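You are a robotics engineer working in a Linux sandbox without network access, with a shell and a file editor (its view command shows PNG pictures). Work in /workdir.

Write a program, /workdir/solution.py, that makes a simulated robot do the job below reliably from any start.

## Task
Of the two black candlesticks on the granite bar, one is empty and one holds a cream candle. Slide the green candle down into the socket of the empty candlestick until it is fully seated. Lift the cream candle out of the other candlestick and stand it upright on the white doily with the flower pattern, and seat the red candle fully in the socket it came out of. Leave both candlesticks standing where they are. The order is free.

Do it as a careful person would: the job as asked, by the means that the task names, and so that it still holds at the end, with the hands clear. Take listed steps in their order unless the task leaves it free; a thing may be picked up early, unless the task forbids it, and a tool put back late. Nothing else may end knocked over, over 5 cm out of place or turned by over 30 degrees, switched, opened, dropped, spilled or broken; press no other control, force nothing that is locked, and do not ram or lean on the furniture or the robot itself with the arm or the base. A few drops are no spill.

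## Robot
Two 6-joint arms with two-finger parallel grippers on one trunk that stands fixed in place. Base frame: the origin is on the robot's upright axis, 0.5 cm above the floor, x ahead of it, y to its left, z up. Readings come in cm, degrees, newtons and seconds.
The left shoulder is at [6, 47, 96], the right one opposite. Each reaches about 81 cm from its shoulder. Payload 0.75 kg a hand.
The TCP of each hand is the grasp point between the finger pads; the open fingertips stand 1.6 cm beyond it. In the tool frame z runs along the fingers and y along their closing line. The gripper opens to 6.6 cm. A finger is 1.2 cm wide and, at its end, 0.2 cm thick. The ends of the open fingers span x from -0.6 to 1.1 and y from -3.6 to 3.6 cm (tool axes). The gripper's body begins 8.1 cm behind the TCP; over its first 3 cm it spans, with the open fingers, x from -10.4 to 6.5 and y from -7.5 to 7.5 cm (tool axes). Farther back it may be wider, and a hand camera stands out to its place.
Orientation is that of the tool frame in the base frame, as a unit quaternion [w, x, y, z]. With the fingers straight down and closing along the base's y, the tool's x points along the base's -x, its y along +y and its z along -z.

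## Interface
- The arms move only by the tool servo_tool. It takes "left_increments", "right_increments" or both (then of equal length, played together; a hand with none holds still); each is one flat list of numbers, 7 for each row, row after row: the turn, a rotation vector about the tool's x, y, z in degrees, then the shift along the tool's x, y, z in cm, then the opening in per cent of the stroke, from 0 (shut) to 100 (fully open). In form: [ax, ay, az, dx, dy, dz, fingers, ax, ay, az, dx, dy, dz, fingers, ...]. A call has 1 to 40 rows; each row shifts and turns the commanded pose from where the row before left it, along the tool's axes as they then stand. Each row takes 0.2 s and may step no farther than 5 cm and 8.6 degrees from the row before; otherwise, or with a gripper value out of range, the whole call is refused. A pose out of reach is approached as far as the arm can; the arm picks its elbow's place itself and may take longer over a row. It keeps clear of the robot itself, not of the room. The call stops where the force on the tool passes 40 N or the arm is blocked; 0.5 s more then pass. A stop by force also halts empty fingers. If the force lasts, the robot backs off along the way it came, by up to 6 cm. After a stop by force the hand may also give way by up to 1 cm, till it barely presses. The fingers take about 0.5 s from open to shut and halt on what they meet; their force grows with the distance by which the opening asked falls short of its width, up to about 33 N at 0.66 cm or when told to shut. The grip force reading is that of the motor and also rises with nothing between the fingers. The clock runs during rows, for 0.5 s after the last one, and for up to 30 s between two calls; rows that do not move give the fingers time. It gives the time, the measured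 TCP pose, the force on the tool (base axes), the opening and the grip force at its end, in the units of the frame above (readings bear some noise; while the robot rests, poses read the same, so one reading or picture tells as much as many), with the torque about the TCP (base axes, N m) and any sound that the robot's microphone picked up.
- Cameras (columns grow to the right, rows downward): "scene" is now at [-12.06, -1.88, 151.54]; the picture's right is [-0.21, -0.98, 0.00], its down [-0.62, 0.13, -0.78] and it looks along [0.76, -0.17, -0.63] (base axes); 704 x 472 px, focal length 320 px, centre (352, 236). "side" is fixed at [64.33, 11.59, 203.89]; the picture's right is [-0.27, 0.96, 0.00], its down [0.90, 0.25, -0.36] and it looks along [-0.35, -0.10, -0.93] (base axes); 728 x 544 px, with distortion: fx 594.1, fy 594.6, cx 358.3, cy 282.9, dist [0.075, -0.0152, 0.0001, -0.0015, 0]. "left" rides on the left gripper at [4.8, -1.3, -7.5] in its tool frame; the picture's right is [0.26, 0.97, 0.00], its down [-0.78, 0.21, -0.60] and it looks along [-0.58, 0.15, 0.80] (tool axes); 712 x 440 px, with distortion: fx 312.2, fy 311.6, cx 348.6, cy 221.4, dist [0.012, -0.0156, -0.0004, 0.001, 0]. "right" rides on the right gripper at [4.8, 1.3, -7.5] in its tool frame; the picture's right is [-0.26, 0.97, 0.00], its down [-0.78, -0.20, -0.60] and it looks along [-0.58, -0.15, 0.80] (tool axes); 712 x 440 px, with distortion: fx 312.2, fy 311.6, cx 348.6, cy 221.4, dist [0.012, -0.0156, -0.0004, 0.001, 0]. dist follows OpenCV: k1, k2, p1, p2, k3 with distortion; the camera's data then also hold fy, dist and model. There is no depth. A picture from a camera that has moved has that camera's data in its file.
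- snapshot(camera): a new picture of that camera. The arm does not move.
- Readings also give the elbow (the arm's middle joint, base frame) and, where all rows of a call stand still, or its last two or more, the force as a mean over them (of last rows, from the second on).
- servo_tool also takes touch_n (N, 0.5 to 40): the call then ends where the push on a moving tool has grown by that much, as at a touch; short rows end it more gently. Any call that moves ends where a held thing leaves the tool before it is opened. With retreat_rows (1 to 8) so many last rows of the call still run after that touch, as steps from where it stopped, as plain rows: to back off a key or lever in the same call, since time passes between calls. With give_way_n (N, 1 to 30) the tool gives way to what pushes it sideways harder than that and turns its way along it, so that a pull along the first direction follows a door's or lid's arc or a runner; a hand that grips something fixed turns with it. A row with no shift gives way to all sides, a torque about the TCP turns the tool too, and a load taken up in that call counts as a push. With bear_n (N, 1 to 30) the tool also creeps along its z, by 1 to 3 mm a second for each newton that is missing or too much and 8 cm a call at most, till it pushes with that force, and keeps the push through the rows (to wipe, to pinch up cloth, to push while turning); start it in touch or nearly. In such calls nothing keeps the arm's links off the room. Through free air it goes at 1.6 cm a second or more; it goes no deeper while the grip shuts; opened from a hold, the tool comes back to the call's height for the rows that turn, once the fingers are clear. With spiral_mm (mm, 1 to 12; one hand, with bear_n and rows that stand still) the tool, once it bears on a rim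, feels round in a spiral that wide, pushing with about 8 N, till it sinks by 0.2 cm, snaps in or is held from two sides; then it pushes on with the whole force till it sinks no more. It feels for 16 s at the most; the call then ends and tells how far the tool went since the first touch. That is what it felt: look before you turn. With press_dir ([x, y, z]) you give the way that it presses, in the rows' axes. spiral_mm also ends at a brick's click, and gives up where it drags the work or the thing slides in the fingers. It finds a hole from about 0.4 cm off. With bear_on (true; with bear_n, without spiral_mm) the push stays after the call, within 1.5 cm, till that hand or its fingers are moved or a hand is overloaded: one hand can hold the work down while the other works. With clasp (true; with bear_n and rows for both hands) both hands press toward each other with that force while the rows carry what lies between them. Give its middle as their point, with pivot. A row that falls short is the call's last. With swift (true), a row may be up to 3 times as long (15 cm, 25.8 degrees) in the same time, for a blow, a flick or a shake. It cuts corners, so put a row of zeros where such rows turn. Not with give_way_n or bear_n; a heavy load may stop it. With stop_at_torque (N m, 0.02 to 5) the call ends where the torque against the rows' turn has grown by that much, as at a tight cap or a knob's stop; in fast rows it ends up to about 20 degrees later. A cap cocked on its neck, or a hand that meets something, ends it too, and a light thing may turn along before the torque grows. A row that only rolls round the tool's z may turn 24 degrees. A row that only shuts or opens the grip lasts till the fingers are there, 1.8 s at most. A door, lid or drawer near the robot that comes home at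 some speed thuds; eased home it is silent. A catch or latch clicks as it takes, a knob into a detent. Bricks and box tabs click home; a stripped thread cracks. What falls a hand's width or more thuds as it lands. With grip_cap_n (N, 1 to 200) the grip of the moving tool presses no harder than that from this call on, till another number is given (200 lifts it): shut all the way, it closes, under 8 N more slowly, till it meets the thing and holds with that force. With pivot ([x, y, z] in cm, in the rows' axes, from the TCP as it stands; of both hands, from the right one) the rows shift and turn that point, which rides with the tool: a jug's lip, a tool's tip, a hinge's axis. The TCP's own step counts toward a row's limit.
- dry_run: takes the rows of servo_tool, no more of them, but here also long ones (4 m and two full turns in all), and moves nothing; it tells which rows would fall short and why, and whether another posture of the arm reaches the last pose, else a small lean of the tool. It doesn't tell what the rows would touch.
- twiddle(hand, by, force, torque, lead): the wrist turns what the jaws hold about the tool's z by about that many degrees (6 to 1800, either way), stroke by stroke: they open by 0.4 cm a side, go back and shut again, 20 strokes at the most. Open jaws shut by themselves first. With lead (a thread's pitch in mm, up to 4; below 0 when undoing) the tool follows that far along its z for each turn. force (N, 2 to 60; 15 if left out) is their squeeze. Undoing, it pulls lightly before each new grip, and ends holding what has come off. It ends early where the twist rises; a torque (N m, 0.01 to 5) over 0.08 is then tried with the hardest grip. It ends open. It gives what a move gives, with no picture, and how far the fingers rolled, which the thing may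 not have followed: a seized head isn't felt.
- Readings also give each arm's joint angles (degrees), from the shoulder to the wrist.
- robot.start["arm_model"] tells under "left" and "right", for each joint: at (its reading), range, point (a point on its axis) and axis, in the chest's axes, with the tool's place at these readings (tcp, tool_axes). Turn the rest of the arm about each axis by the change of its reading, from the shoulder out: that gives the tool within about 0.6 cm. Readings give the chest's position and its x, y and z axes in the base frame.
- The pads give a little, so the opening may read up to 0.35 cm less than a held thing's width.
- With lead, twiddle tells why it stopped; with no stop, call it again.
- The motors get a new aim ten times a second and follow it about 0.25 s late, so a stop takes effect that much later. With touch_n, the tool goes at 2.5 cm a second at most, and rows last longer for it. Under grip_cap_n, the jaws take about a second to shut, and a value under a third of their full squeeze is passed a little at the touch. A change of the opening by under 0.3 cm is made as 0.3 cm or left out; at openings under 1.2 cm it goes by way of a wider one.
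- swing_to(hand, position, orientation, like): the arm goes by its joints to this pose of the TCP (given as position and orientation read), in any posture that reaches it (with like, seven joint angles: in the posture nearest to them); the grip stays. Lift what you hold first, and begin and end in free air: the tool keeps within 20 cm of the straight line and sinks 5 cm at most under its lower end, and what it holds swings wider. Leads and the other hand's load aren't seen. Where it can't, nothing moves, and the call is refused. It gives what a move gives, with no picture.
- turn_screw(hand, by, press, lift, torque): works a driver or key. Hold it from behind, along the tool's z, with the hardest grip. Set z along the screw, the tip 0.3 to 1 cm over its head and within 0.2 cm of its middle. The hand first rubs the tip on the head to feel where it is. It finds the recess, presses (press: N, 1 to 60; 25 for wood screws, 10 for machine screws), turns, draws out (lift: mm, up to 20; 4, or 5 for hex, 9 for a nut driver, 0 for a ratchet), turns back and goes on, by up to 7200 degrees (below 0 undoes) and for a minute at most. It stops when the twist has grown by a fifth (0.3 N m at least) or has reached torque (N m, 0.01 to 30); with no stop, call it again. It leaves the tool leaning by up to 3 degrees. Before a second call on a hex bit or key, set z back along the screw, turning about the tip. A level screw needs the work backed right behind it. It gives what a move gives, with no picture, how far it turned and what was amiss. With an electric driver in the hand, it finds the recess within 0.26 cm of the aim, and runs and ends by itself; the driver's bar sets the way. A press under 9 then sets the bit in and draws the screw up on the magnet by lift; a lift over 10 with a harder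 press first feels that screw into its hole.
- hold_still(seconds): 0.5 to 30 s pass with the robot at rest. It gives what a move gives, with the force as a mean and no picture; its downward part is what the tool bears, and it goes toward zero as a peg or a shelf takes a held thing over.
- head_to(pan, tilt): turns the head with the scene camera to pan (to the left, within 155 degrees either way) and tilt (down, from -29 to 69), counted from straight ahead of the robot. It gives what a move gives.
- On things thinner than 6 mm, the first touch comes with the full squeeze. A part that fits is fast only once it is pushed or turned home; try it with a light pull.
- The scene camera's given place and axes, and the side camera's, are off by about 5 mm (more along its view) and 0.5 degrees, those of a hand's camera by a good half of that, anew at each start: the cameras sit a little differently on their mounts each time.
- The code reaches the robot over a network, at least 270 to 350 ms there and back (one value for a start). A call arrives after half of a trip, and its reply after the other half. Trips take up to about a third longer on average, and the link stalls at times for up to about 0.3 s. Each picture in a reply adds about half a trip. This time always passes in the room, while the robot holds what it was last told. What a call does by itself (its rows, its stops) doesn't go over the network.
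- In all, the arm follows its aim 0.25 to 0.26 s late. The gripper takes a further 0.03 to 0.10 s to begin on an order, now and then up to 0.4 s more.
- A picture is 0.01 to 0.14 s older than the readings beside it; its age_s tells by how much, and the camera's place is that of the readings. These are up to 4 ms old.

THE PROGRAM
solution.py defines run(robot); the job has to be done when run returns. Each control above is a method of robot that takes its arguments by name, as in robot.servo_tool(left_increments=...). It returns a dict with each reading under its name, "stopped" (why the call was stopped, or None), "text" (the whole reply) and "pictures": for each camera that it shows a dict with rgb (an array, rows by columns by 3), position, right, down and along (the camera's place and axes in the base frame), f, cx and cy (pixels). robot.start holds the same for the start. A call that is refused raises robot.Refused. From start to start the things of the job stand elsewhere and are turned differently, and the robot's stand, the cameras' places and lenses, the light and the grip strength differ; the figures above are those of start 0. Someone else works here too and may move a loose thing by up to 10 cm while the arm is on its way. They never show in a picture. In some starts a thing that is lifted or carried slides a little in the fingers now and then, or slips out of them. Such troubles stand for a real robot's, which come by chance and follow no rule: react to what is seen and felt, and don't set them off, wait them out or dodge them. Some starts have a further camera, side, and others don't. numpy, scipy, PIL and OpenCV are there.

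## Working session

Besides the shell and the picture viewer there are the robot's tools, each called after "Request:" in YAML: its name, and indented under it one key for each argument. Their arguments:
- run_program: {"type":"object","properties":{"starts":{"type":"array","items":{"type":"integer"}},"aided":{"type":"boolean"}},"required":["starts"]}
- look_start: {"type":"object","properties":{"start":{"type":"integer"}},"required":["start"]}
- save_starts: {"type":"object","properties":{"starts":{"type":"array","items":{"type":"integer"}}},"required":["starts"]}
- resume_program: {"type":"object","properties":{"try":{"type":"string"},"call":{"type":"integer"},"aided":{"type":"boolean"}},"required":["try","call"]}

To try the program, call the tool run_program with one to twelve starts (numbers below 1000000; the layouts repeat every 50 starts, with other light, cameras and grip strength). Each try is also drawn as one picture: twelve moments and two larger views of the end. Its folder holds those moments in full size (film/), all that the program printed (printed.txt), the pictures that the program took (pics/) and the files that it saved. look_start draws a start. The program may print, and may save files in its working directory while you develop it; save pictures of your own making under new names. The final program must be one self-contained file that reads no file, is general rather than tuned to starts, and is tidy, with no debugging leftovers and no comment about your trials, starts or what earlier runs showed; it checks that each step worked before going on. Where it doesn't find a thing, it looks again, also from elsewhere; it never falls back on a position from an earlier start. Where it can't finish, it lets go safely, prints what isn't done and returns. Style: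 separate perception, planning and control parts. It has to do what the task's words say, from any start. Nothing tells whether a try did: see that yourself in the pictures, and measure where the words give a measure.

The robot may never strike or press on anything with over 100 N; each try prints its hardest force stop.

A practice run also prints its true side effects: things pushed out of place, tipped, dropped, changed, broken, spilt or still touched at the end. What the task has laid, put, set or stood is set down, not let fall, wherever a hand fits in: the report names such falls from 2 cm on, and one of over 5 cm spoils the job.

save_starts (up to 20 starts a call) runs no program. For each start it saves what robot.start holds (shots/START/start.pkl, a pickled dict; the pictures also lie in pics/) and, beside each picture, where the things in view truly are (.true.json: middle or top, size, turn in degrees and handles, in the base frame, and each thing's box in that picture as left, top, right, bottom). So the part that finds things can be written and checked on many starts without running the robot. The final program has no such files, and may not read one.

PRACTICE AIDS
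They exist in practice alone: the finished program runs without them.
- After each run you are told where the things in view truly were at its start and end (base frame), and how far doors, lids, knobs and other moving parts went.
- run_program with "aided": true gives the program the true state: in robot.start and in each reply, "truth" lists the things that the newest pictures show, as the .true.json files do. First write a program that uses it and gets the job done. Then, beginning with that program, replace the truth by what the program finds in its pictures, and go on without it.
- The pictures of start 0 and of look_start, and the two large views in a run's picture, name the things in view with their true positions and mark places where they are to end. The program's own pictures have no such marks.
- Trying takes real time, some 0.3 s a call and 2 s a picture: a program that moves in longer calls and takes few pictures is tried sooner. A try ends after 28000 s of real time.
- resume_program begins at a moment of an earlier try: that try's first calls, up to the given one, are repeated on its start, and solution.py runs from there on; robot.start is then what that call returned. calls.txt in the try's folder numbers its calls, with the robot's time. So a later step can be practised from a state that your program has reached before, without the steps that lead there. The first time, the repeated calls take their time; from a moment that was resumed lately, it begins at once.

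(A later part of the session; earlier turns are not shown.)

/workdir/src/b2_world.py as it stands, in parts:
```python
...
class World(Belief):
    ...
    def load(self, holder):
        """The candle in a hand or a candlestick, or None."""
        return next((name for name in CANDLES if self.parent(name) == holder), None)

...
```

Request:
run_program:
  starts: [40,41,42,43,44,45,46,47,48,49]

```text
start 40: the program ran to its end; ended at 203 s after 109 calls; force stops 0; side effects: none; picture: runs/022_start40/film.png
truly, at the start (base frame, cm): votive candle middle [32.3, -2.6, 89.0], turned -46.0 degrees; candlestick socket top [40.2, 5.8, 111.4], turned 108.0 degrees; votive candle middle [40.8, -9.0, 114.2], turned -50.0 degrees; lace doily middle [65.9, -20.0, 86.3], its own corners [[41.7, -15.9, 86.3], [68.4, -43.1, 86.4], [89.0, -24.2, 86.3], [62.3, 3.0, 86.3]], 100% lying open; votive candle middle [51.3, -19.7, 89.0], turned -50.0 degrees; candlestick socket top [40.8, -9.0, 111.4], turned -50.0 degrees; souvenir magnet middle [53.3, -69.0, 117.0], turned -140.0 degrees; village magnet middle [54.1, -68.3, 126.6], turned -140.0 degrees; flower magnet middle [42.0, -78.6, 116.3], turned -140.0 degrees; flower magnet middle [42.2, -78.4, 122.1], turned -140.0 degrees; village magnet middle [60.2, -63.1, 121.8], turned -140.0 degrees; round magnet middle [47.8, -73.3, 132.1], turned -140.0 degrees; village magnet middle [53.3, -68.9, 133.7], turned -140.0 degrees; village magnet middle [59.1, -63.8, 131.0], turned -140.0 degrees; flower magnet middle [41.9, -78.6, 131.1], turned -140.0 degrees; village magnet middle [60.7, -62.4, 137.6], turned -140.0 degrees
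truly, at the end (base frame, cm): votive candle middle [40.2, 5.8, 114.2], turned -87.0 degrees; candlestick socket top [40.2, 5.8, 111.4], turned 108.0 degrees; votive candle middle [68.3, -18.1, 89.0], turned -57.0 degrees; lace doily middle [65.9, -20.0, 86.3], its own corners [[41.7, -15.9, 86.3], [68.4, -43.1, 86.4], [89.0, -24.2, 86.3], [62.3, 3.0, 86.3]], 100% lying open; votive candle middle [40.8, -9.1, 114.2], turned -56.0 degrees; candlestick socket top [40.8, -9.0, 111.4], turned -50.0 degrees; village magnet middle [54.1, -68.3, 126.6], turned -140.0 degrees; village magnet middle [53.3, -68.9, 133.7], turned -140.0 degrees; round magnet middle [47.9, -73.3, 121.5], turned -140.0 degrees; village magnet middle [59.1, -63.8, 131.0], turned -140.0 degrees; round magnet middle [47.8, -73.3, 132.1], turned -140.0 degrees; souvenir magnet middle [53.3, -69.0, 117.0], turned -140.0 degrees; village magnet middle [60.2, -63.1, 121.8], turned -140.0 degrees; candlestick middle [40.8, -9.0, 99.5], turned -50.0 degrees; village magnet middle [60.7, -62.4, 137.6], turned -140.0 degrees; flower magnet middle [42.2, -78.4, 122.1], turned -140.0 degrees
Done: the green and red candles are seated and the cream one stands on the doily.

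start 41: the program ran to its end; ended at 199 s after 106 calls; force stops 0; side effects: none; picture: runs/022_start41/film.png
truly, at the start (base frame, cm): votive candle middle [33.7, 1.5, 89.4], turned 153.0 degrees; candlestick socket top [46.4, 11.8, 111.8], turned 165.0 degrees; votive candle middle [40.8, -8.7, 114.6], turned -55.0 degrees; lace doily middle [67.2, -20.3, 86.7], its own corners [[42.8, -17.8, 86.7], [71.3, -43.2, 86.8], [90.5, -23.0, 86.7], [62.0, 2.3, 86.7]], 100% lying open; votive candle middle [52.6, -21.1, 89.4], turned -46.0 degrees; candlestick socket top [40.8, -8.7, 111.8], turned -55.0 degrees; souvenir magnet middle [57.8, -70.0, 117.4], turned -136.0 degrees; flower magnet middle [47.2, -80.4, 116.7], turned -136.0 degrees; village magnet middle [58.6, -69.3, 127.0], turned -136.0 degrees; flower magnet middle [47.4, -80.2, 122.5], turned -136.0 degrees; village magnet middle [64.4, -63.7, 122.1], turned -136.0 degrees; round magnet middle [52.7, -74.7, 132.5], turned -136.0 degrees; village magnet middle [57.9, -70.0, 134.0], turned -136.0 degrees; village magnet middle [63.3, -64.5, 131.3], turned -136.0 degrees; flower magnet middle [47.1, -80.4, 131.5], turned -136.0 degrees; round magnet middle [41.8, -85.3, 123.0], turned -136.0 degrees
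truly, at the end (base frame, cm): votive candle middle [46.4, 11.9, 114.6], turned 148.0 degrees; candlestick socket top [46.4, 11.8, 111.8], turned 165.0 degrees; votive candle middle [70.2, -23.2, 89.4], turned -77.0 degrees; lace doily middle [67.2, -20.3, 86.7], its own corners [[42.8, -17.8, 86.7], [71.3, -43.2, 86.8], [90.5, -23.0, 86.7], [62.0, 2.3, 86.7]], 100% lying open; votive candle middle [40.9, -8.8, 114.6], turned -46.0 degrees; candlestick socket top [40.8, -8.7, 111.8], turned -55.0 degrees; candlestick middle [46.4, 11.8, 99.9], turned 165.0 degrees; candlestick middle [40.8, -8.7, 99.9], turned -55.0 degrees; village magnet middle [58.6, -69.3, 127.0], turned -136.0 degrees
Done: the green and red candles are seated and the cream one stands on the doily.

start 42: the program ran to its end; ended at 204 s after 111 calls; force stops 0; side effects: none; picture: runs/022_start42/film.png
truly, at the start (base frame, cm): votive candle middle [42.4, 10.9, 89.1], turned -55.0 degrees; candlestick socket top [57.1, 10.6, 111.5], turned -121.0 degrees; votive candle middle [39.4, -11.6, 114.3], turned 48.0 degrees; lace doily middle [69.4, -17.4, 86.4], its own corners [[44.9, -17.6, 86.4], [76.0, -39.8, 86.5], [92.9, -17.6, 86.4], [61.8, 4.5, 86.4]], 100% lying open; votive candle middle [55.0, -19.8, 89.2], turned -40.0 degrees; candlestick socket top [39.4, -11.6, 111.5], turned 48.0 degrees; candlestick middle [39.4, -11.6, 99.7], turned 48.0 degrees; village magnet middle [71.3, -60.9, 121.9], turned -130.0 degrees
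truly, at the end (base frame, cm): votive candle middle [57.1, 10.7, 114.3], turned -78.0 degrees; candlestick socket top [57.1, 10.6, 111.5], turned -121.0 degrees; votive candle middle [70.9, -21.9, 89.2], turned 27.0 degrees; lace doily middle [69.4, -17.4, 86.4], its own corners [[44.9, -17.6, 86.4], [76.0, -39.8, 86.5], [92.9, -17.6, 86.4], [61.8, 4.5, 86.4]], 100% lying open; votive candle middle [39.4, -11.6, 114.3], turned -40.0 degrees; candlestick socket top [39.4, -11.6, 111.5], turned 48.0 degrees; candlestick middle [39.4, -11.6, 99.7], turned 48.0 degrees
Done: the green and red candles are seated and the cream one stands on the doily.

start 43: the program ran to its end; ended at 224 s after 115 calls; force stops 0; side effects: none; picture: runs/022_start43/film.png
truly, at the start (base frame, cm): votive candle middle [39.3, 15.3, 90.4], turned 144.0 degrees; candlestick socket top [55.3, 13.7, 112.8], turned -140.0 degrees; votive candle middle [32.6, 7.7, 115.6], turned 37.0 degrees; lace doily middle [63.1, -15.6, 87.7], its own corners [[38.9, -11.9, 87.8], [66.1, -38.6, 87.8], [86.3, -19.4, 87.8], [59.1, 7.3, 87.8]], 100% lying open; votive candle middle [48.5, -15.6, 90.5], turned -49.0 degrees; candlestick socket top [32.6, 7.7, 112.8], turned 37.0 degrees; souvenir magnet middle [51.4, -64.8, 118.5], turned -139.0 degrees; flower magnet middle [40.3, -74.6, 117.7], turned -139.0 degrees; village magnet middle [52.2, -64.1, 128.0], turned -139.0 degrees; village magnet middle [58.3, -58.7, 123.2], turned -139.0 degrees; round magnet middle [46.1, -69.2, 133.6], turned -139.0 degrees; village magnet middle [51.5, -64.7, 135.1], turned -139.0 degrees; village magnet middle [57.1, -59.5, 132.4], turned -139.0 degrees; village magnet middle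 [58.7, -58.1, 139.0], turned -139.0 degrees; freezer door middle [42.3, -76.9, 139.4], turned to 0.0 degrees (shut 0.0, open 110.0); village magnet middle [47.0, -68.7, 145.3], turned -139.0 degrees
truly, at the end (base frame, cm): votive candle middle [55.1, 13.7, 115.6], turned -145.0 degrees; candlestick socket top [55.2, 13.7, 112.8], turned -140.0 degrees; votive candle middle [65.9, -13.1, 90.5], turned 39.0 degrees; lace doily middle [63.1, -15.6, 87.7], its own corners [[38.9, -11.9, 87.8], [66.1, -38.6, 87.8], [86.3, -19.4, 87.8], [59.1, 7.3, 87.8]], 100% lying open; votive candle middle [32.6, 7.5, 115.6], turned -42.0 degrees; candlestick socket top [32.6, 7.7, 112.8], turned 37.0 degrees; village magnet middle [52.2, -64.1, 128.0], turned -139.0 degrees; round magnet middle [46.2, -69.2, 122.9], turned -139.0 degrees; souvenir magnet middle [51.4, -64.8, 118.5], turned -139.0 degrees; village magnet middle [51.5, -64.7, 135.1], turned -139.0 degrees; village magnet middle [57.1, -59.5, 132.4], turned -139.0 degrees; village magnet middle [58.3, -58.7, 123.2], turned -139.0 degrees; flower magnet middle [40.5, -74.4, 123.6], turned -139.0 degrees; flower magnet middle [40.2, -74.7, 132.6], turned -139.0 degrees; village magnet middle [58.7, -58.1, 139.0], turned -139.0 degrees; flower magnet middle [40.3, -74.6, 117.7], turned -139.0 degrees
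truly, parts that move: freezer door turns from 0 (shut) to 110 (open) degrees: 0 at the start, 0 to 0 on the way, 0 at the end
Done: the green and red candles are seated and the cream one stands on the doily.

start 44: the program ran to its end; ended at 201 s after 106 calls; force stops 0; side effects: none; picture: runs/022_start44/film.png
truly, at the start (base frame, cm): votive candle middle [37.8, 6.5, 89.2], turned 10.0 degrees; candlestick socket top [53.4, 15.7, 111.6], turned -94.0 degrees; votive candle middle [33.6, -9.3, 114.4], turned 44.0 degrees; lace doily middle [66.1, -19.6, 86.5], its own corners [[41.9, -15.8, 86.5], [69.0, -42.7, 86.6], [89.3, -23.6, 86.5], [62.2, 3.3, 86.5]], 100% lying open; votive candle middle [51.5, -19.5, 89.3], turned -49.0 degrees; candlestick socket top [33.6, -9.3, 111.6], turned 44.0 degrees; flower magnet middle [43.0, -78.5, 116.5], turned -139.0 degrees; village magnet middle [61.0, -62.7, 122.0], turned -139.0 degrees; candlestick middle [33.6, -9.3, 99.8], turned 44.0 degrees; candlestick middle [53.4, 15.7, 99.8], turned -94.0 degrees; freezer door middle [44.9, -80.8, 138.2], turned to 0.0 degrees (shut 0.0, open 110.0)
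truly, at the end (base frame, cm): votive candle middle [53.3, 15.7, 114.4], turned 49.0 degrees; candlestick socket top [53.4, 15.7, 111.6], turned -94.0 degrees; votive candle middle [66.2, -19.1, 89.3], turned 26.0 degrees; lace doily middle [66.1, -19.6, 86.5], its own corners [[41.9, -15.8, 86.5], [69.0, -42.7, 86.6], [89.3, -23.6, 86.5], [62.2, 3.3, 86.5]], 100% lying open; votive candle middle [33.6, -9.3, 114.4], turned -47.0 degrees; candlestick socket top [33.6, -9.3, 111.6], turned 44.0 degrees; candlestick middle [33.6, -9.3, 99.8], turned 44.0 degrees; village magnet middle [59.9, -63.5, 131.2], turned -139.0 degrees; village magnet middle [61.0, -62.7, 122.0], turned -139.0 degrees; village magnet middle [61.5, -62.1, 137.8], turned -139.0 degrees; candlestick middle [53.4, 15.7, 99.8], turned -94.0 degrees
truly, parts that move: freezer door turns from 0 (shut) to 110 (open) degrees: 0 at the start, 0 to 0 on the way, 0 at the end
Done: the green and red candles are seated and the cream one stands on the doily.

start 45: the program ran to its end; ended at 196 s after 105 calls; force stops 0; side effects: none; picture: runs/022_start45/film.png
truly, at the start (base frame, cm): votive candle middle [25.4, -0.7, 89.7], turned -52.0 degrees; candlestick socket top [37.7, 4.6, 112.1], turned -32.0 degrees; votive candle middle [29.8, -10.1, 114.9], turned -77.0 degrees; lace doily middle [60.5, -22.1, 87.0], its own corners [[36.5, -17.3, 87.0], [62.4, -45.3, 87.1], [83.5, -27.1, 87.0], [57.6, 0.9, 87.0]], 100% lying open; votive candle middle [45.9, -21.4, 89.8], turned -51.0 degrees; candlestick socket top [29.8, -10.1, 112.1], turned -77.0 degrees; souvenir magnet middle [46.5, -70.7, 117.7], turned -141.0 degrees; village magnet middle [53.6, -65.0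, 122.5], turned -141.0 degrees; village magnet middle [47.3, -70.0, 127.3], turned -141.0 degrees; village magnet middle [52.4, -65.7, 131.7], turned -141.0 degrees; flower magnet middle [34.9, -80.0, 117.0], turned -141.0 degrees; flower magnet middle [35.1, -79.8, 122.8], turned -141.0 degrees; village magnet middle [46.5, -70.7, 134.4], turned -141.0 degrees; round magnet middle [40.9, -74.9, 132.8], turned -141.0 degrees; flower magnet middle [34.8, -80.0, 131.8], turned -141.0 degrees; village magnet middle [54.1, -64.4, 138.3], turned -141.0 degrees
truly, at the end (base frame, cm): votive candle middle [37.7, 4.7, 114.9], turned -62.0 degrees; candlestick socket top [37.7, 4.6, 112.1], turned -32.0 degrees; votive candle middle [61.1, -21.6, 89.8], turned -100.0 degrees; lace doily middle [60.5, -22.1, 87.0], its own corners [[36.5, -17.3, 87.0], [62.4, -45.3, 87.1], [83.5, -27.1, 87.0], [57.6, 0.9, 87.0]], 100% lying open; votive candle middle [29.8, -10.3, 114.9], turned -51.0 degrees; candlestick socket top [29.8, -10.1, 112.1], turned -77.0 degrees; village magnet middle [47.3, -70.0, 127.3], turned -141.0 degrees; village magnet middle [52.4, -65.7, 131.7], turned -141.0 degrees; village magnet middle [53.6, -65.0, 122.5], turned -141.0 degrees; village magnet middle [46.5, -70.7, 134.4], turned -141.0 degrees; souvenir magnet middle [46.5, -70.7, 117.7], turned -141.0 degrees; candlestick middle [29.8, -10.1, 100.3], turned -77.0 degrees; village magnet middle [54.1, -64.4, 138.3], turned -141.0 degrees; round magnet middle [41.0, -74.8, 122.2], turned -141.0 degrees; flower magnet middle [35.1, -79.8, 122.8], turned -141.0 degrees; lid middle [69.1, -46.4, 120.8], turned -91.0 degrees
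Done: the green and red candles are seated and the cream one stands on the doily.

start 46: the program ran to its end; ended at 200 s after 108 calls; force stops 0; side effects: none; picture: runs/022_start46/film.png
truly, at the start (base frame, cm): votive candle middle [36.3, 6.9, 89.1], turned -61.0 degrees; candlestick socket top [51.0, 7.7, 111.5], turned -108.0 degrees; votive candle middle [44.0, -6.2, 114.3], turned -47.0 degrees; lace doily middle [69.5, -16.2, 86.4], its own corners [[45.2, -13.0, 86.4], [73.0, -39.2, 86.5], [92.8, -19.5, 86.4], [65.0, 6.6, 86.4]], 100% lying open; votive candle middle [54.9, -16.5, 89.2], turned -47.0 degrees; candlestick socket top [44.0, -6.2, 111.5], turned -47.0 degrees; souvenir magnet middle [58.9, -65.6, 117.1], turned -137.0 degrees; village magnet middle [65.6, -59.4, 121.9], turned -137.0 degrees; freezer door middle [50.0, -77.9, 138.0], turned to 0.0 degrees (shut 0.0, open 110.0)
truly, at the end (base frame, cm): votive candle middle [50.8, 7.8, 114.3], turned -25.0 degrees; candlestick socket top [51.0, 7.7, 111.5], turned -108.0 degrees; votive candle middle [70.4, -20.7, 89.2], turned -48.0 degrees; lace doily middle [69.5, -16.2, 86.4], its own corners [[45.2, -13.0, 86.4], [73.0, -39.2, 86.5], [92.8, -19.5, 86.4], [65.0, 6.6, 86.4]], 100% lying open; votive candle middle [44.0, -6.3, 114.3], turned -53.0 degrees; candlestick socket top [44.0, -6.2, 111.5], turned -47.0 degrees; village magnet middle [59.7, -64.9, 126.7], turned -137.0 degrees; village magnet middle [59.0, -65.6, 133.8], turned -137.0 degrees; souvenir magnet middle [58.9, -65.6, 117.1], turned -137.0 degrees; village magnet middle [64.5, -60.3, 131.1], turned -137.0 degrees; village magnet middle [65.6, -59.4, 121.9], turned -137.0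 degrees
truly, parts that move: freezer door turns from 0 (shut) to 110 (open) degrees: 0 at the start, 0 to 0 on the way, 0 at the end
Done: the green and red candles are seated and the cream one stands on the doily.

start 47: the program ran to its end; ended at 249 s after 142 calls; force stops 0; side effects: none; picture: runs/022_start47/film.png
truly, at the start (base frame, cm): votive candle middle [30.9, 4.4, 90.2], turned -173.0 degrees; candlestick socket top [40.4, 8.8, 112.6], turned -131.0 degrees; votive candle middle [37.4, -9.2, 115.4], turned -47.0 degrees; lace doily middle [62.9, -19.2, 87.5], its own corners [[38.6, -16.1, 87.5], [66.4, -42.2, 87.6], [86.2, -22.5, 87.5], [58.3, 3.6, 87.5]], 100% lying open; votive candle middle [48.3, -19.6, 90.2], turned -47.0 degrees; candlestick socket top [37.4, -9.2, 112.6], turned -47.0 degrees; candlestick middle [37.4, -9.2, 100.7], turned -47.0 degrees; freezer door middle [43.4, -81.0, 139.1], turned to 0.0 degrees (shut 0.0, open 110.0); candlestick middle [40.4, 8.8, 100.7], turned -131.0 degrees; lid middle [73.2, -42.8, 121.3], turned -87.0 degrees
truly, at the end (base frame, cm): votive candle middle [40.4, 8.9, 115.4], turned 141.0 degrees; candlestick socket top [40.4, 8.8, 112.6], turned -131.0 degrees; votive candle middle [63.5, -18.6, 90.2], turned -56.0 degrees; lace doily middle [62.9, -19.2, 87.5], its own corners [[38.6, -16.1, 87.5], [66.4, -42.2, 87.6], [86.2, -22.5, 87.5], [58.3, 3.6, 87.5]], 100% lying open; votive candle middle [37.3, -9.2, 115.4], turned -51.0 degrees; candlestick socket top [37.4, -9.2, 112.6], turned -47.0 degrees; candlestick middle [37.4, -9.2, 100.7], turned -47.0 degrees; village magnet middle [59.0, -62.5, 122.9], turned -137.0 degrees; candlestick middle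 [40.4, 8.8, 100.7], turned -131.0 degrees; village magnet middle [59.5, -61.8, 138.7], turned -137.0 degrees; flower magnet middle [41.4, -78.7, 117.5], turned -137.0 degrees
truly, parts that move: freezer door turns from 0 (shut) to 110 (open) degrees: 0 at the start, 0 to 0 on the way, 0 at the end
Setback: the red candle catches on the socket's rim
Done: the green and red candles are seated and the cream one stands on the doily.

start 48: the program ran to its end; ended at 212 s after 106 calls; force stops 0; side effects: none; picture: runs/022_start48/film.png
truly, at the start (base frame, cm): votive candle middle [39.6, 11.1, 89.7], turned 167.0 degrees; candlestick socket top [49.8, 17.1, 112.1], turned -176.0 degrees; votive candle middle [35.0, -0.1, 114.9], turned -149.0 degrees; lace doily middle [65.1, -13.2, 87.0], its own corners [[40.7, -11.4, 87.0], [69.9, -36.0, 87.1], [88.6, -15.3, 87.0], [59.4, 9.3, 87.0]], 100% lying open; votive candle middle [50.6, -14.3, 89.8], turned -44.0 degrees; candlestick socket top [35.0, -0.1, 112.1], turned -149.0 degrees; flower magnet middle [46.9, -73.8, 117.0], turned -134.0 degrees; candlestick middle [49.8, 17.1, 100.3], turned -176.0 degrees; freezer door middle [49.0, -75.9, 138.7], turned to 0.0 degrees (shut 0.0, open 110.0)
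truly, at the end (base frame, cm): votive candle middle [49.7, 17.0, 114.9], turned -162.0 degrees; candlestick socket top [49.8, 17.1, 112.1], turned -176.0 degrees; votive candle middle [69.1, -15.9, 89.8], turned -171.0 degrees; lace doily middle [65.1, -13.2, 87.0], its own corners [[40.7, -11.4, 87.0], [69.9, -36.0, 87.1], [88.6, -15.3, 87.0], [59.4, 9.3, 87.0]], 100% lying open; votive candle middle [34.9, -0.2, 114.9], turned -40.0 degrees; candlestick socket top [35.0, -0.1, 112.1], turned -149.0 degrees; village magnet middle [57.9, -62.4, 127.3], turned -134.0 degrees; village magnet middle [57.3, -63.1, 134.4], turned -134.0 degrees; candlestick middle [49.8, 17.1, 100.3], turned -176.0 degrees; village magnet middle [62.5, -57.5, 131.7], turned -134.0 degrees; village magnet middle [63.6, -56.6, 122.5], turned -134.0 degrees; village magnet middle [64.0, -56.0, 138.3], turned -134.0 degrees; flower magnet middle [56.7, -63.5, 144.7], turned -134.0 degrees; village magnet middle [53.1, -67.3, 144.6], turned -134.0 degrees
truly, parts that move: freezer door turns from 0 (shut) to 110 (open) degrees: 0 at the start, 0 to 0 on the way, 0 at the end
Setback: the green candle isn't as planned for
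Done: the green and red candles are seated and the cream one stands on the doily.

start 49: the program ran to its end; ended at 203 s after 107 calls; force stops 0; side effects: none; picture: runs/022_start49/film.png
truly, at the start (base frame, cm): votive candle middle [28.5, 4.1, 90.7], turned 121.0 degrees; candlestick socket top [51.9, 11.3, 113.1], turned -42.0 degrees; votive candle middle [40.7, 2.1, 115.9], turned 39.0 degrees; lace doily middle [61.2, -19.7, 88.0], its own corners [[37.2, -14.7, 88.0], [63.0, -42.9, 88.1], [84.2, -24.8, 88.0], [58.4, 3.4, 88.0]], 100% lying open; votive candle middle [46.6, -18.9, 90.8], turned -52.0 degrees; candlestick socket top [40.7, 2.1, 113.1], turned 39.0 degrees; lid middle [69.7, -44.1, 121.8], turned -92.0 degrees; freezer door middle [37.1, -79.8, 139.7], turned to 0.0 degrees (shut 0.0, open 110.0); water bottle middle [69.7, -44.1, 105.1], turned -92.0 degrees; lid middle [70.9, -58.4, 117.3], turned -52.0 degrees; candlestick middle [51.9, 11.3, 101.3], turned -42.0 degrees
truly, at the end (base frame, cm): votive candle middle [51.8, 11.4, 115.9], turned 121.0 degrees; candlestick socket top [51.9, 11.3, 113.1], turned -42.0 degrees; votive candle middle [62.3, -19.4, 90.8], turned 52.0 degrees; lace doily middle [61.2, -19.7, 88.0], its own corners [[37.2, -14.7, 88.0], [63.0, -42.9, 88.1], [84.2, -24.8, 88.0], [58.4, 3.4, 88.0]], 100% lying open; votive candle middle [40.7, 2.0, 115.9], turned -58.0 degrees; candlestick socket top [40.7, 2.1, 113.1], turned 39.0 degrees; flower magnet middle [35.2, -77.4, 118.0], turned -142.0 degrees; lid middle [69.7, -44.1, 121.8], turned -92.0 degrees; candlestick middle [51.9, 11.3, 101.3], turned -42.0 degrees
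truly, parts that move: freezer door turns from 0 (shut) to 110 (open) degrees: 0 at the start, 0 to 0 on the way, 0 at the end
Done: the green and red candles are seated and the cream one stands on the doily.
```

View /workdir/runs/022_start40/film.png

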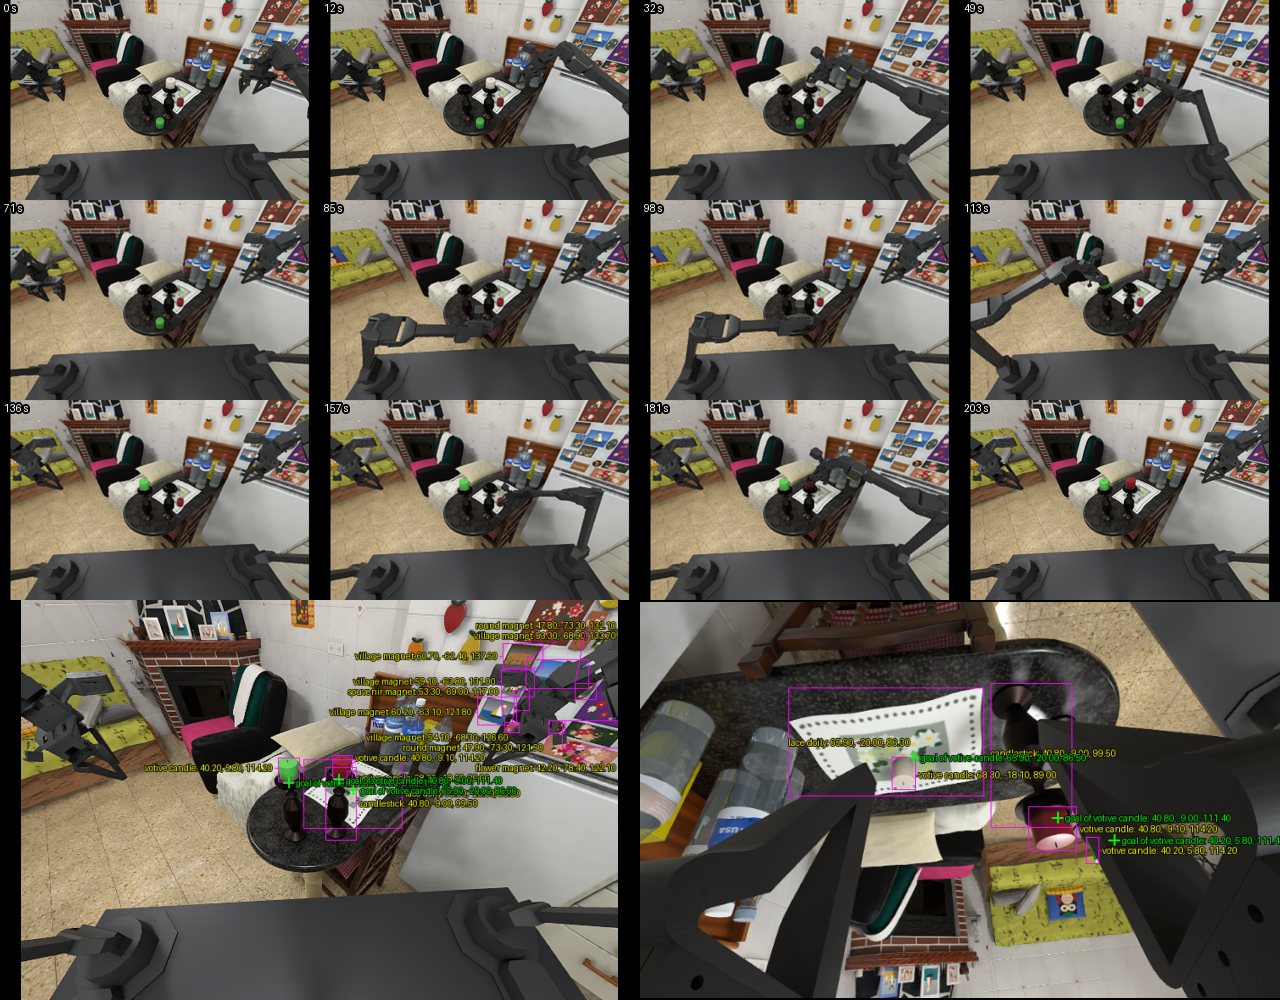

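View /workdir/runs/022_start47/film.png

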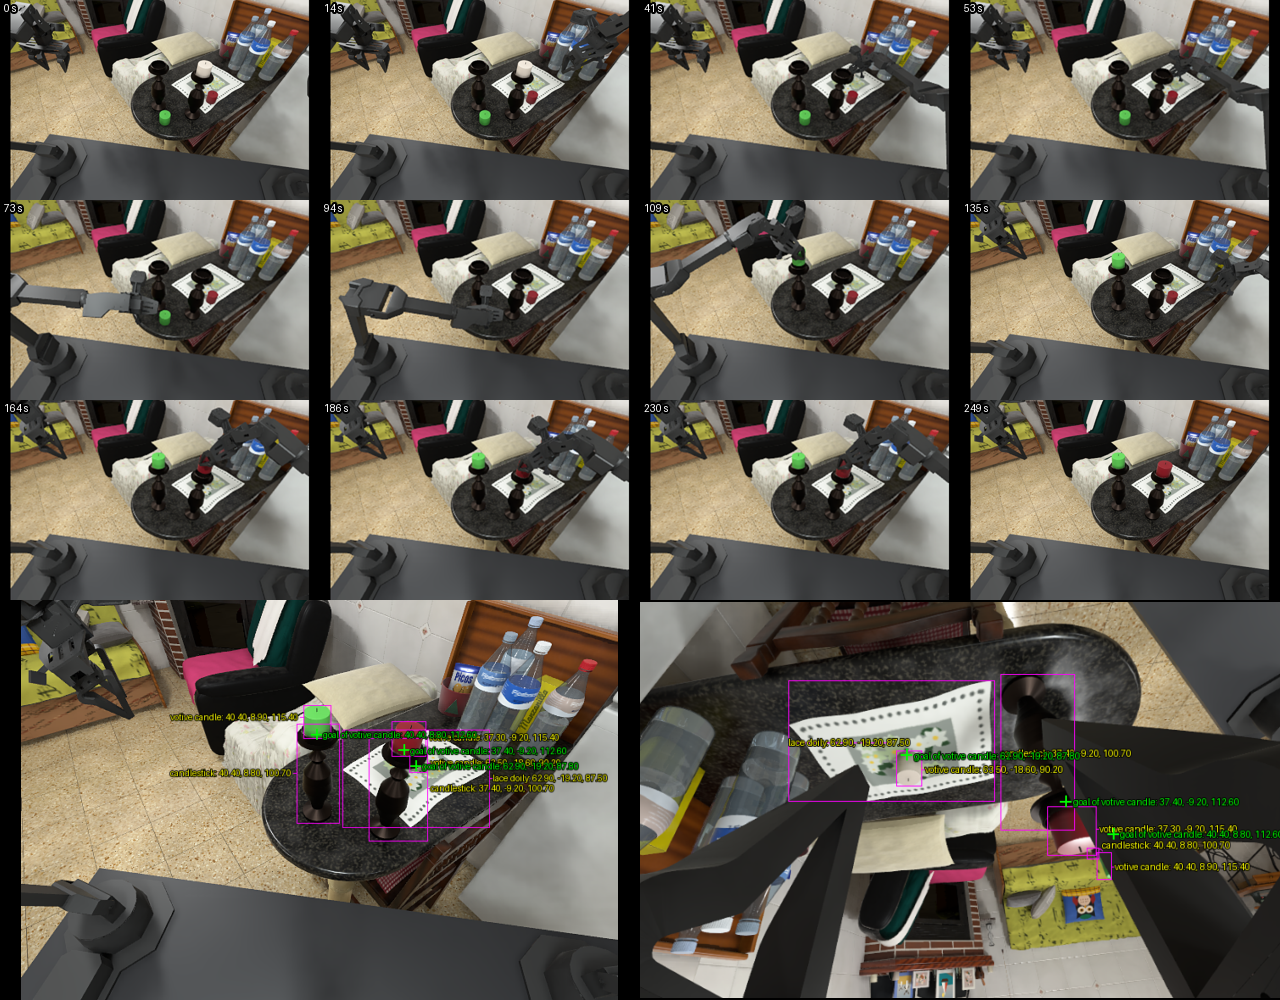

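```bash
cd /workdir && ls runs/022_start47 runs/022_start47/film && ls runs/022_start47/pics | grep png | tr '\n' ' '; for s in 40 41 42 43 44 45 46 47 48 49; do echo; echo $s; cat runs/022_start$s/printed.txt; done
```

```text
runs/022_start47:
calls.txt
film
film.png
pics
printed.txt
solution.py

runs/022_start47/film:
00_0s.png
01_14s.png
02_41s.png
03_53s.png
04_73s.png
05_94s.png
06_109s.png
07_135s.png
08_164s.png
09_186s.png
10_230s.png
11_249s.png
000_left.png 000_right.png 000_scene.png 000_side.png 001_scene.png 002_side.png 005_right.png 006_scene.png 008_right.png 011_right.png 014_right.png 020_right.png 024_right.png 025_scene.png 040_right.png 045_left.png 046_scene.png 048_left.png 051_left.png 054_left.png 060_left.png 064_left.png 065_scene.png 068_left.png 072_left.png 078_left.png 082_left.png 086_right.png 087_scene.png 089_right.png 092_right.png 096_right.png 102_right.png 105_right.png 106_scene.png 109_right.png 112_right.png 117_right.png 120_right.png 124_right.png 128_right.png 132_right.png 135_right.png 139_right.png 143_right.png 145_right.png 146_scene.png 149_right.png 153_right.png 160_right.png 163_right.png 166_left.png 167_right.png 168_scene.png 169_side.png 
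40
Done: the green and red candles are seated and the cream one stands on the doily.

41
Done: the green and red candles are seated and the cream one stands on the doily.

42
Done: the green and red candles are seated and the cream one stands on the doily.

43
Done: the green and red candles are seated and the cream one stands on the doily.

44
Done: the green and red candles are seated and the cream one stands on the doily.

45
Done: the green and red candles are seated and the cream one stands on the doily.

46
Done: the green and red candles are seated and the cream one stands on the doily.

47
Setback: the red candle catches on the socket's rim
Done: the green and red candles are seated and the cream one stands on the doily.

48
Setback: the green candle isn't as planned for
Done: the green and red candles are seated and the cream one stands on the doily.

49
Done: the green and red candles are seated and the cream one stands on the doily.
```

```bash
cd /workdir && cat runs/022_start47/pics/168_scene.json | head -c 700; echo; cat > dev/endcrops.py <<'EOF'
import json, glob, os, numpy as np, cv2
ends = {
40: [(40.2,5.8,114.2),(68.3,-18.1,89.0),(40.8,-9.1,114.2)],
41: [(46.4,11.9,114.6),(70.2,-23.2,89.4),(40.9,-8.8,114.6)],
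42: [(57.1,10.7,114.3),(70.9,-21.9,89.2),(39.4,-11.6,114.3)],
43: [(55.1,13.7,115.6),(65.9,-13.1,90.5),(32.6,7.5,115.6)],
44: [(53.3,15.7,114.4),(66.2,-19.1,89.3),(33.6,-9.3,114.4)],
45: [(37.7,4.7,114.9),(61.1,-21.6,89.8),(29.8,-10.3,114.9)],
46: [(50.8,7.8,114.3),(70.4,-20.7,89.2),(44.0,-6.3,114.3)],
47: [(40.4,8.9,115.4),(63.5,-18.6,90.2),(37.3,-9.2,115.4)],
48: [(49.7,17.0,114.9),(69.1,-15.9,89.8),(34.9,-0.2,114.9)],
49: [(51.8,11.4,115.9),(62.3,-19.4,90.8),(40.7,2.0,115.9)]}
def crop(png, p, size=150):
    c = json.load(open(png[:-4]+'.json'))
    c = c.get('camera', c) if isinstance(c.get('camera'), dict) else c
    im = cv2.imread(png)
    d = np.array(p) - np.array(c['position'])
    z = d @ np.array(c['along'])
    u = c['cx'] + c['f'] * (d @ np.array(c['right'])) / z
    v = c['cy'] + c['f'] * (d @ np.array(c['down'])) / z
    r = abs(c['f'] * 7.0 / z)
    s = size / (2*r)
    M = np.array([[s,0,size/2-s*u],[0,s,size/2-s*v]])
    out = cv2.warpAffine(im, M, (size,size), flags=cv2.INTER_CUBIC)
    if np.array(c['down'])[2] > 0: out = out[::-1, ::-1].copy()
    return out
rows=[]
for s,ps in ends.items():
    d=f'runs/022_start{s}/pics'
    last=lambda cam: sorted(glob.glob(f'{d}/*_{cam}.png'))[-1]
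    row=[crop(last('scene'),ps[0]),crop(last('left'),ps[0]),crop(last('scene'),ps[2]),crop(last('right'),ps[2]),
         crop(last('scene'),ps[1]),crop(last('right'),ps[1]),crop(last('left'),ps[1])]
    row=np.hstack(row); cv2.putText(row,str(s),(3,16),0,0.6,(0,255,255),2); rows.append(row)
cv2.imwrite('dev/end_a.png',np.vstack(rows[:5])); cv2.imwrite('dev/end_b.png',np.vstack(rows[5:]))
EOF
python3 dev/endcrops.py && echo ok
```

```text
{"position": [-12.6, 1.08, 150.32], "right": [0.1321, -0.9912, 0.0], "down": [-0.7288, -0.0972, -0.6778], "along": [0.6718, 0.0896, -0.7353], "f": 357.8, "cx": 352.0, "cy": 236.0, "age_s": 0.021}
ok
```

View /workdir/dev/end_a.png

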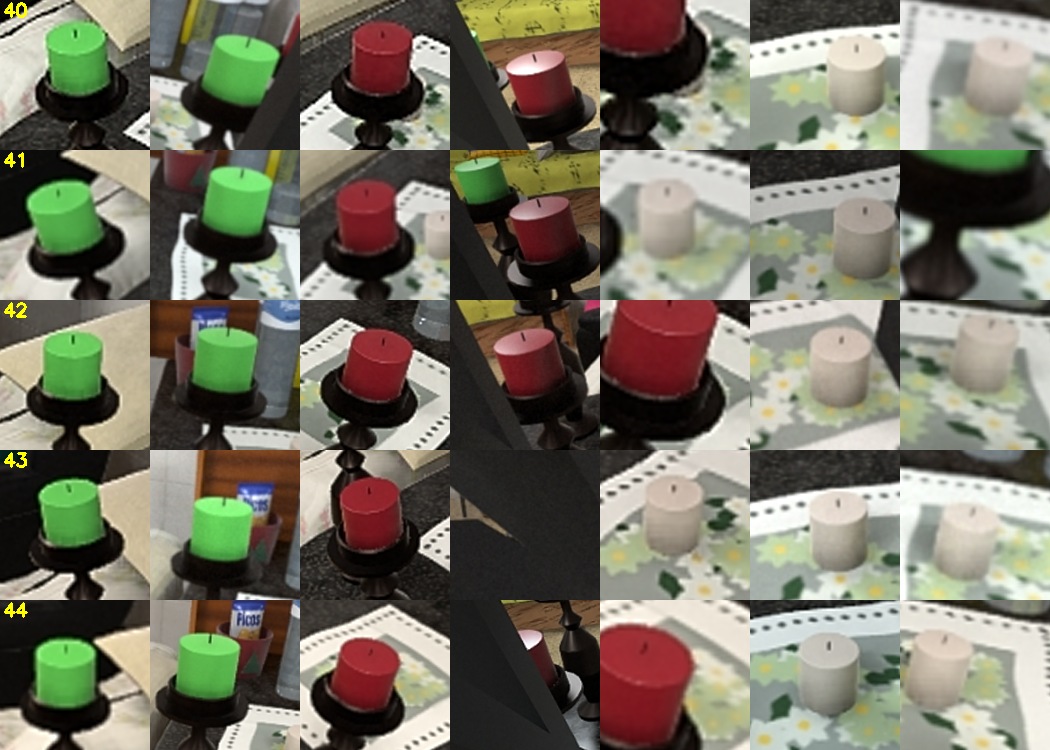

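View /workdir/dev/end_b.png

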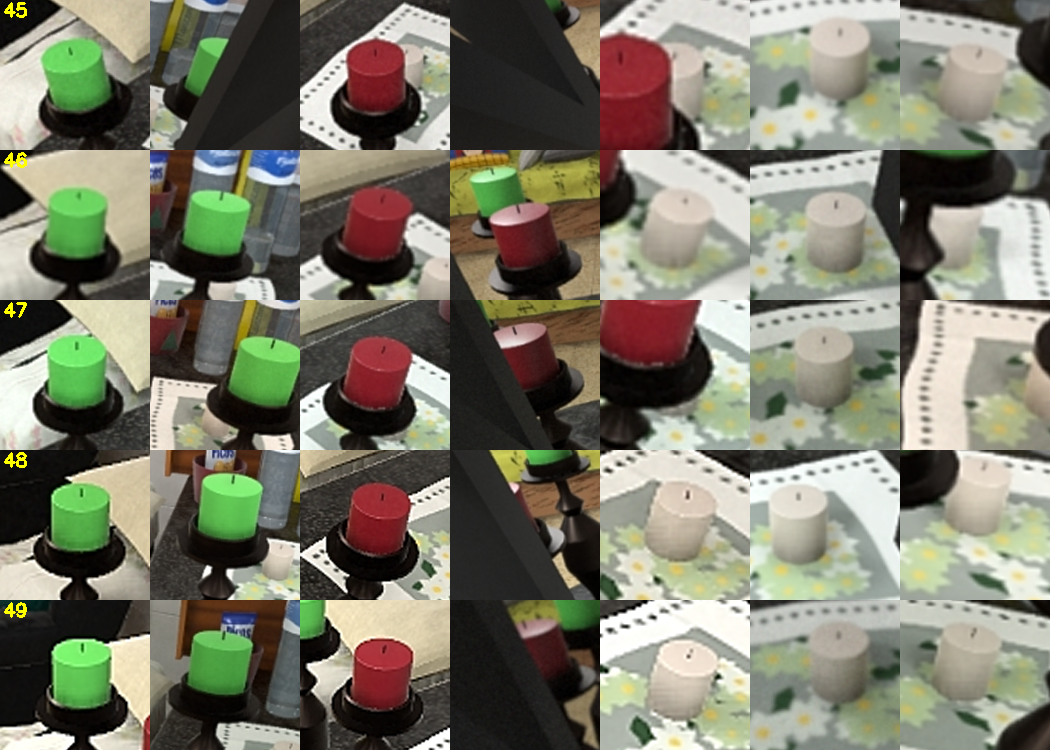

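View /workdir/runs/022_start48/film.png

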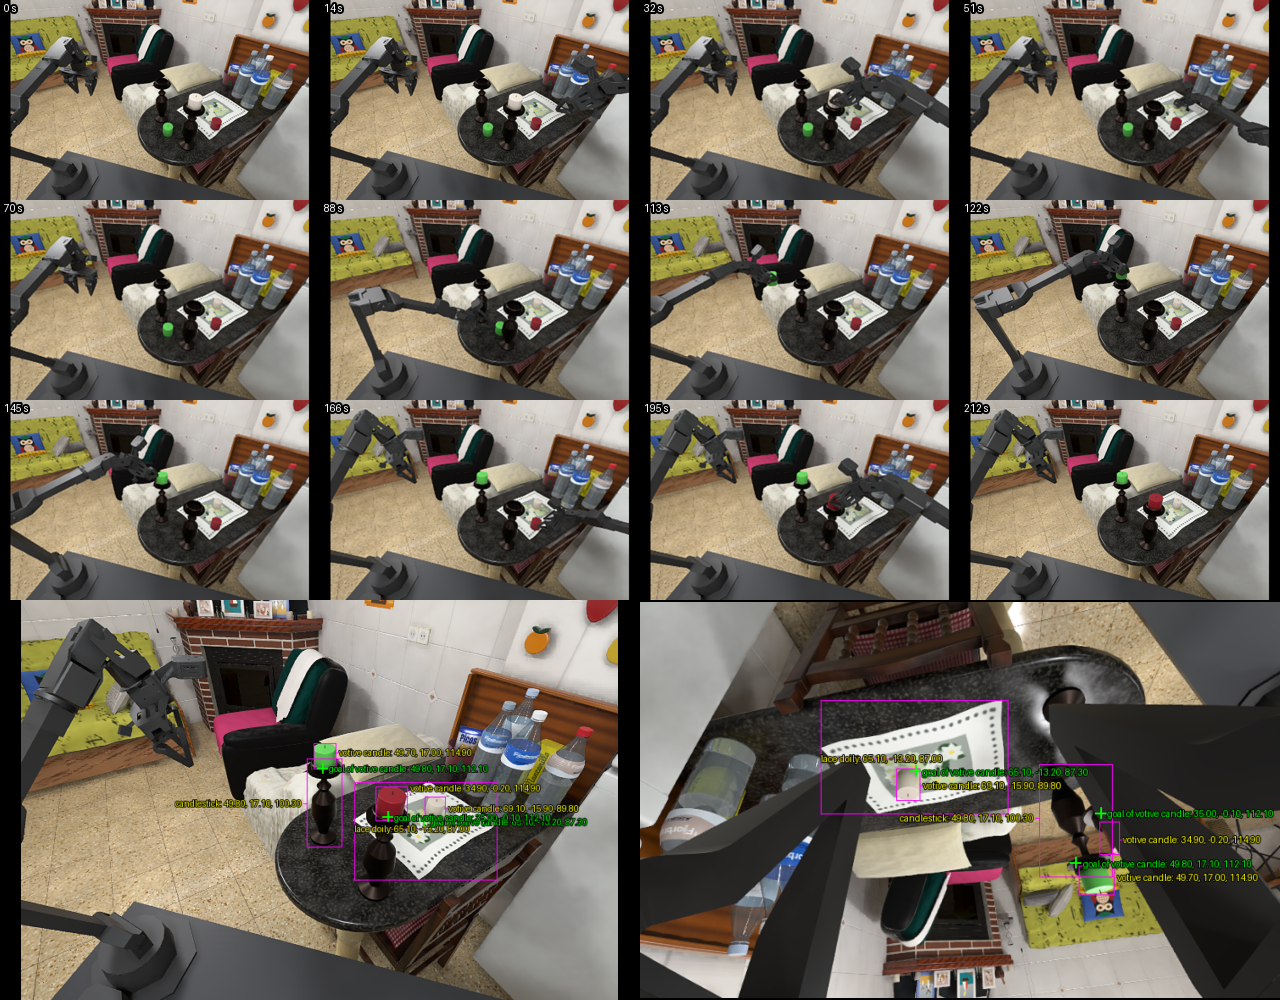

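```bash
cd /workdir && sed -n 95,165p runs/022_start47/calls.txt | cut -c1-210; python3 - <<'EOF'
import cv2, numpy as np
d='runs/022_start47/pics/'
n=[96,102,105,109,112,117,120,124,128,132,135,139,143,145,149,153]
ims=[]
for k in n:
    im=cv2.imread(f'{d}{k:03d}_right.png'); im=cv2.resize(im,(356,220),interpolation=cv2.INTER_AREA)
    cv2.putText(im,str(k),(3,16),0,0.6,(0,255,255),2); ims.append(im)
cv2.imwrite('dev/m.png',np.vstack([np.hstack(ims[i:i+4]) for i in range(0,16,4)]))
EOF
```

```text
95 178.9 s snapshot
96 181.5 s servo_tool
97 183.1 s servo_tool
98 183.4 s snapshot
99 185.6 s servo_tool
100 186.8 s servo_tool
101 187.1 s snapshot
102 189.8 s servo_tool
103 191.2 s servo_tool
104 192.3 s servo_tool
105 192.6 s snapshot
106 195.1 s servo_tool
107 196.7 s servo_tool
108 197.1 s snapshot
109 199.0 s servo_tool
110 200.4 s servo_tool
111 200.8 s snapshot
112 203.4 s servo_tool
113 204.9 s servo_tool
114 205.9 s servo_tool
115 206.2 s snapshot
116 209.9 s servo_tool
117 211.6 s servo_tool
118 211.9 s snapshot
119 216.4 s servo_tool
120 216.7 s snapshot
121 217.2 s snapshot
122 219.7 s servo_tool
123 221.3 s servo_tool
124 221.7 s snapshot
125 223.6 s servo_tool
126 225.3 s servo_tool
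127 226.5 s servo_tool
128 226.9 s snapshot
129 229.6 s servo_tool
130 231.0 s servo_tool
131 232.6 s servo_tool
132 234.0 s servo_tool
133 235.1 s servo_tool
134 235.6 s snapshot
135 237.9 s servo_tool
136 241.3 s servo_tool
137 241.7 s snapshot
138 247.2 s servo_tool
139 247.5 s snapshot
140 248.0 s snapshot
141 248.6 s snapshot
142 249.1 s snapshot
```

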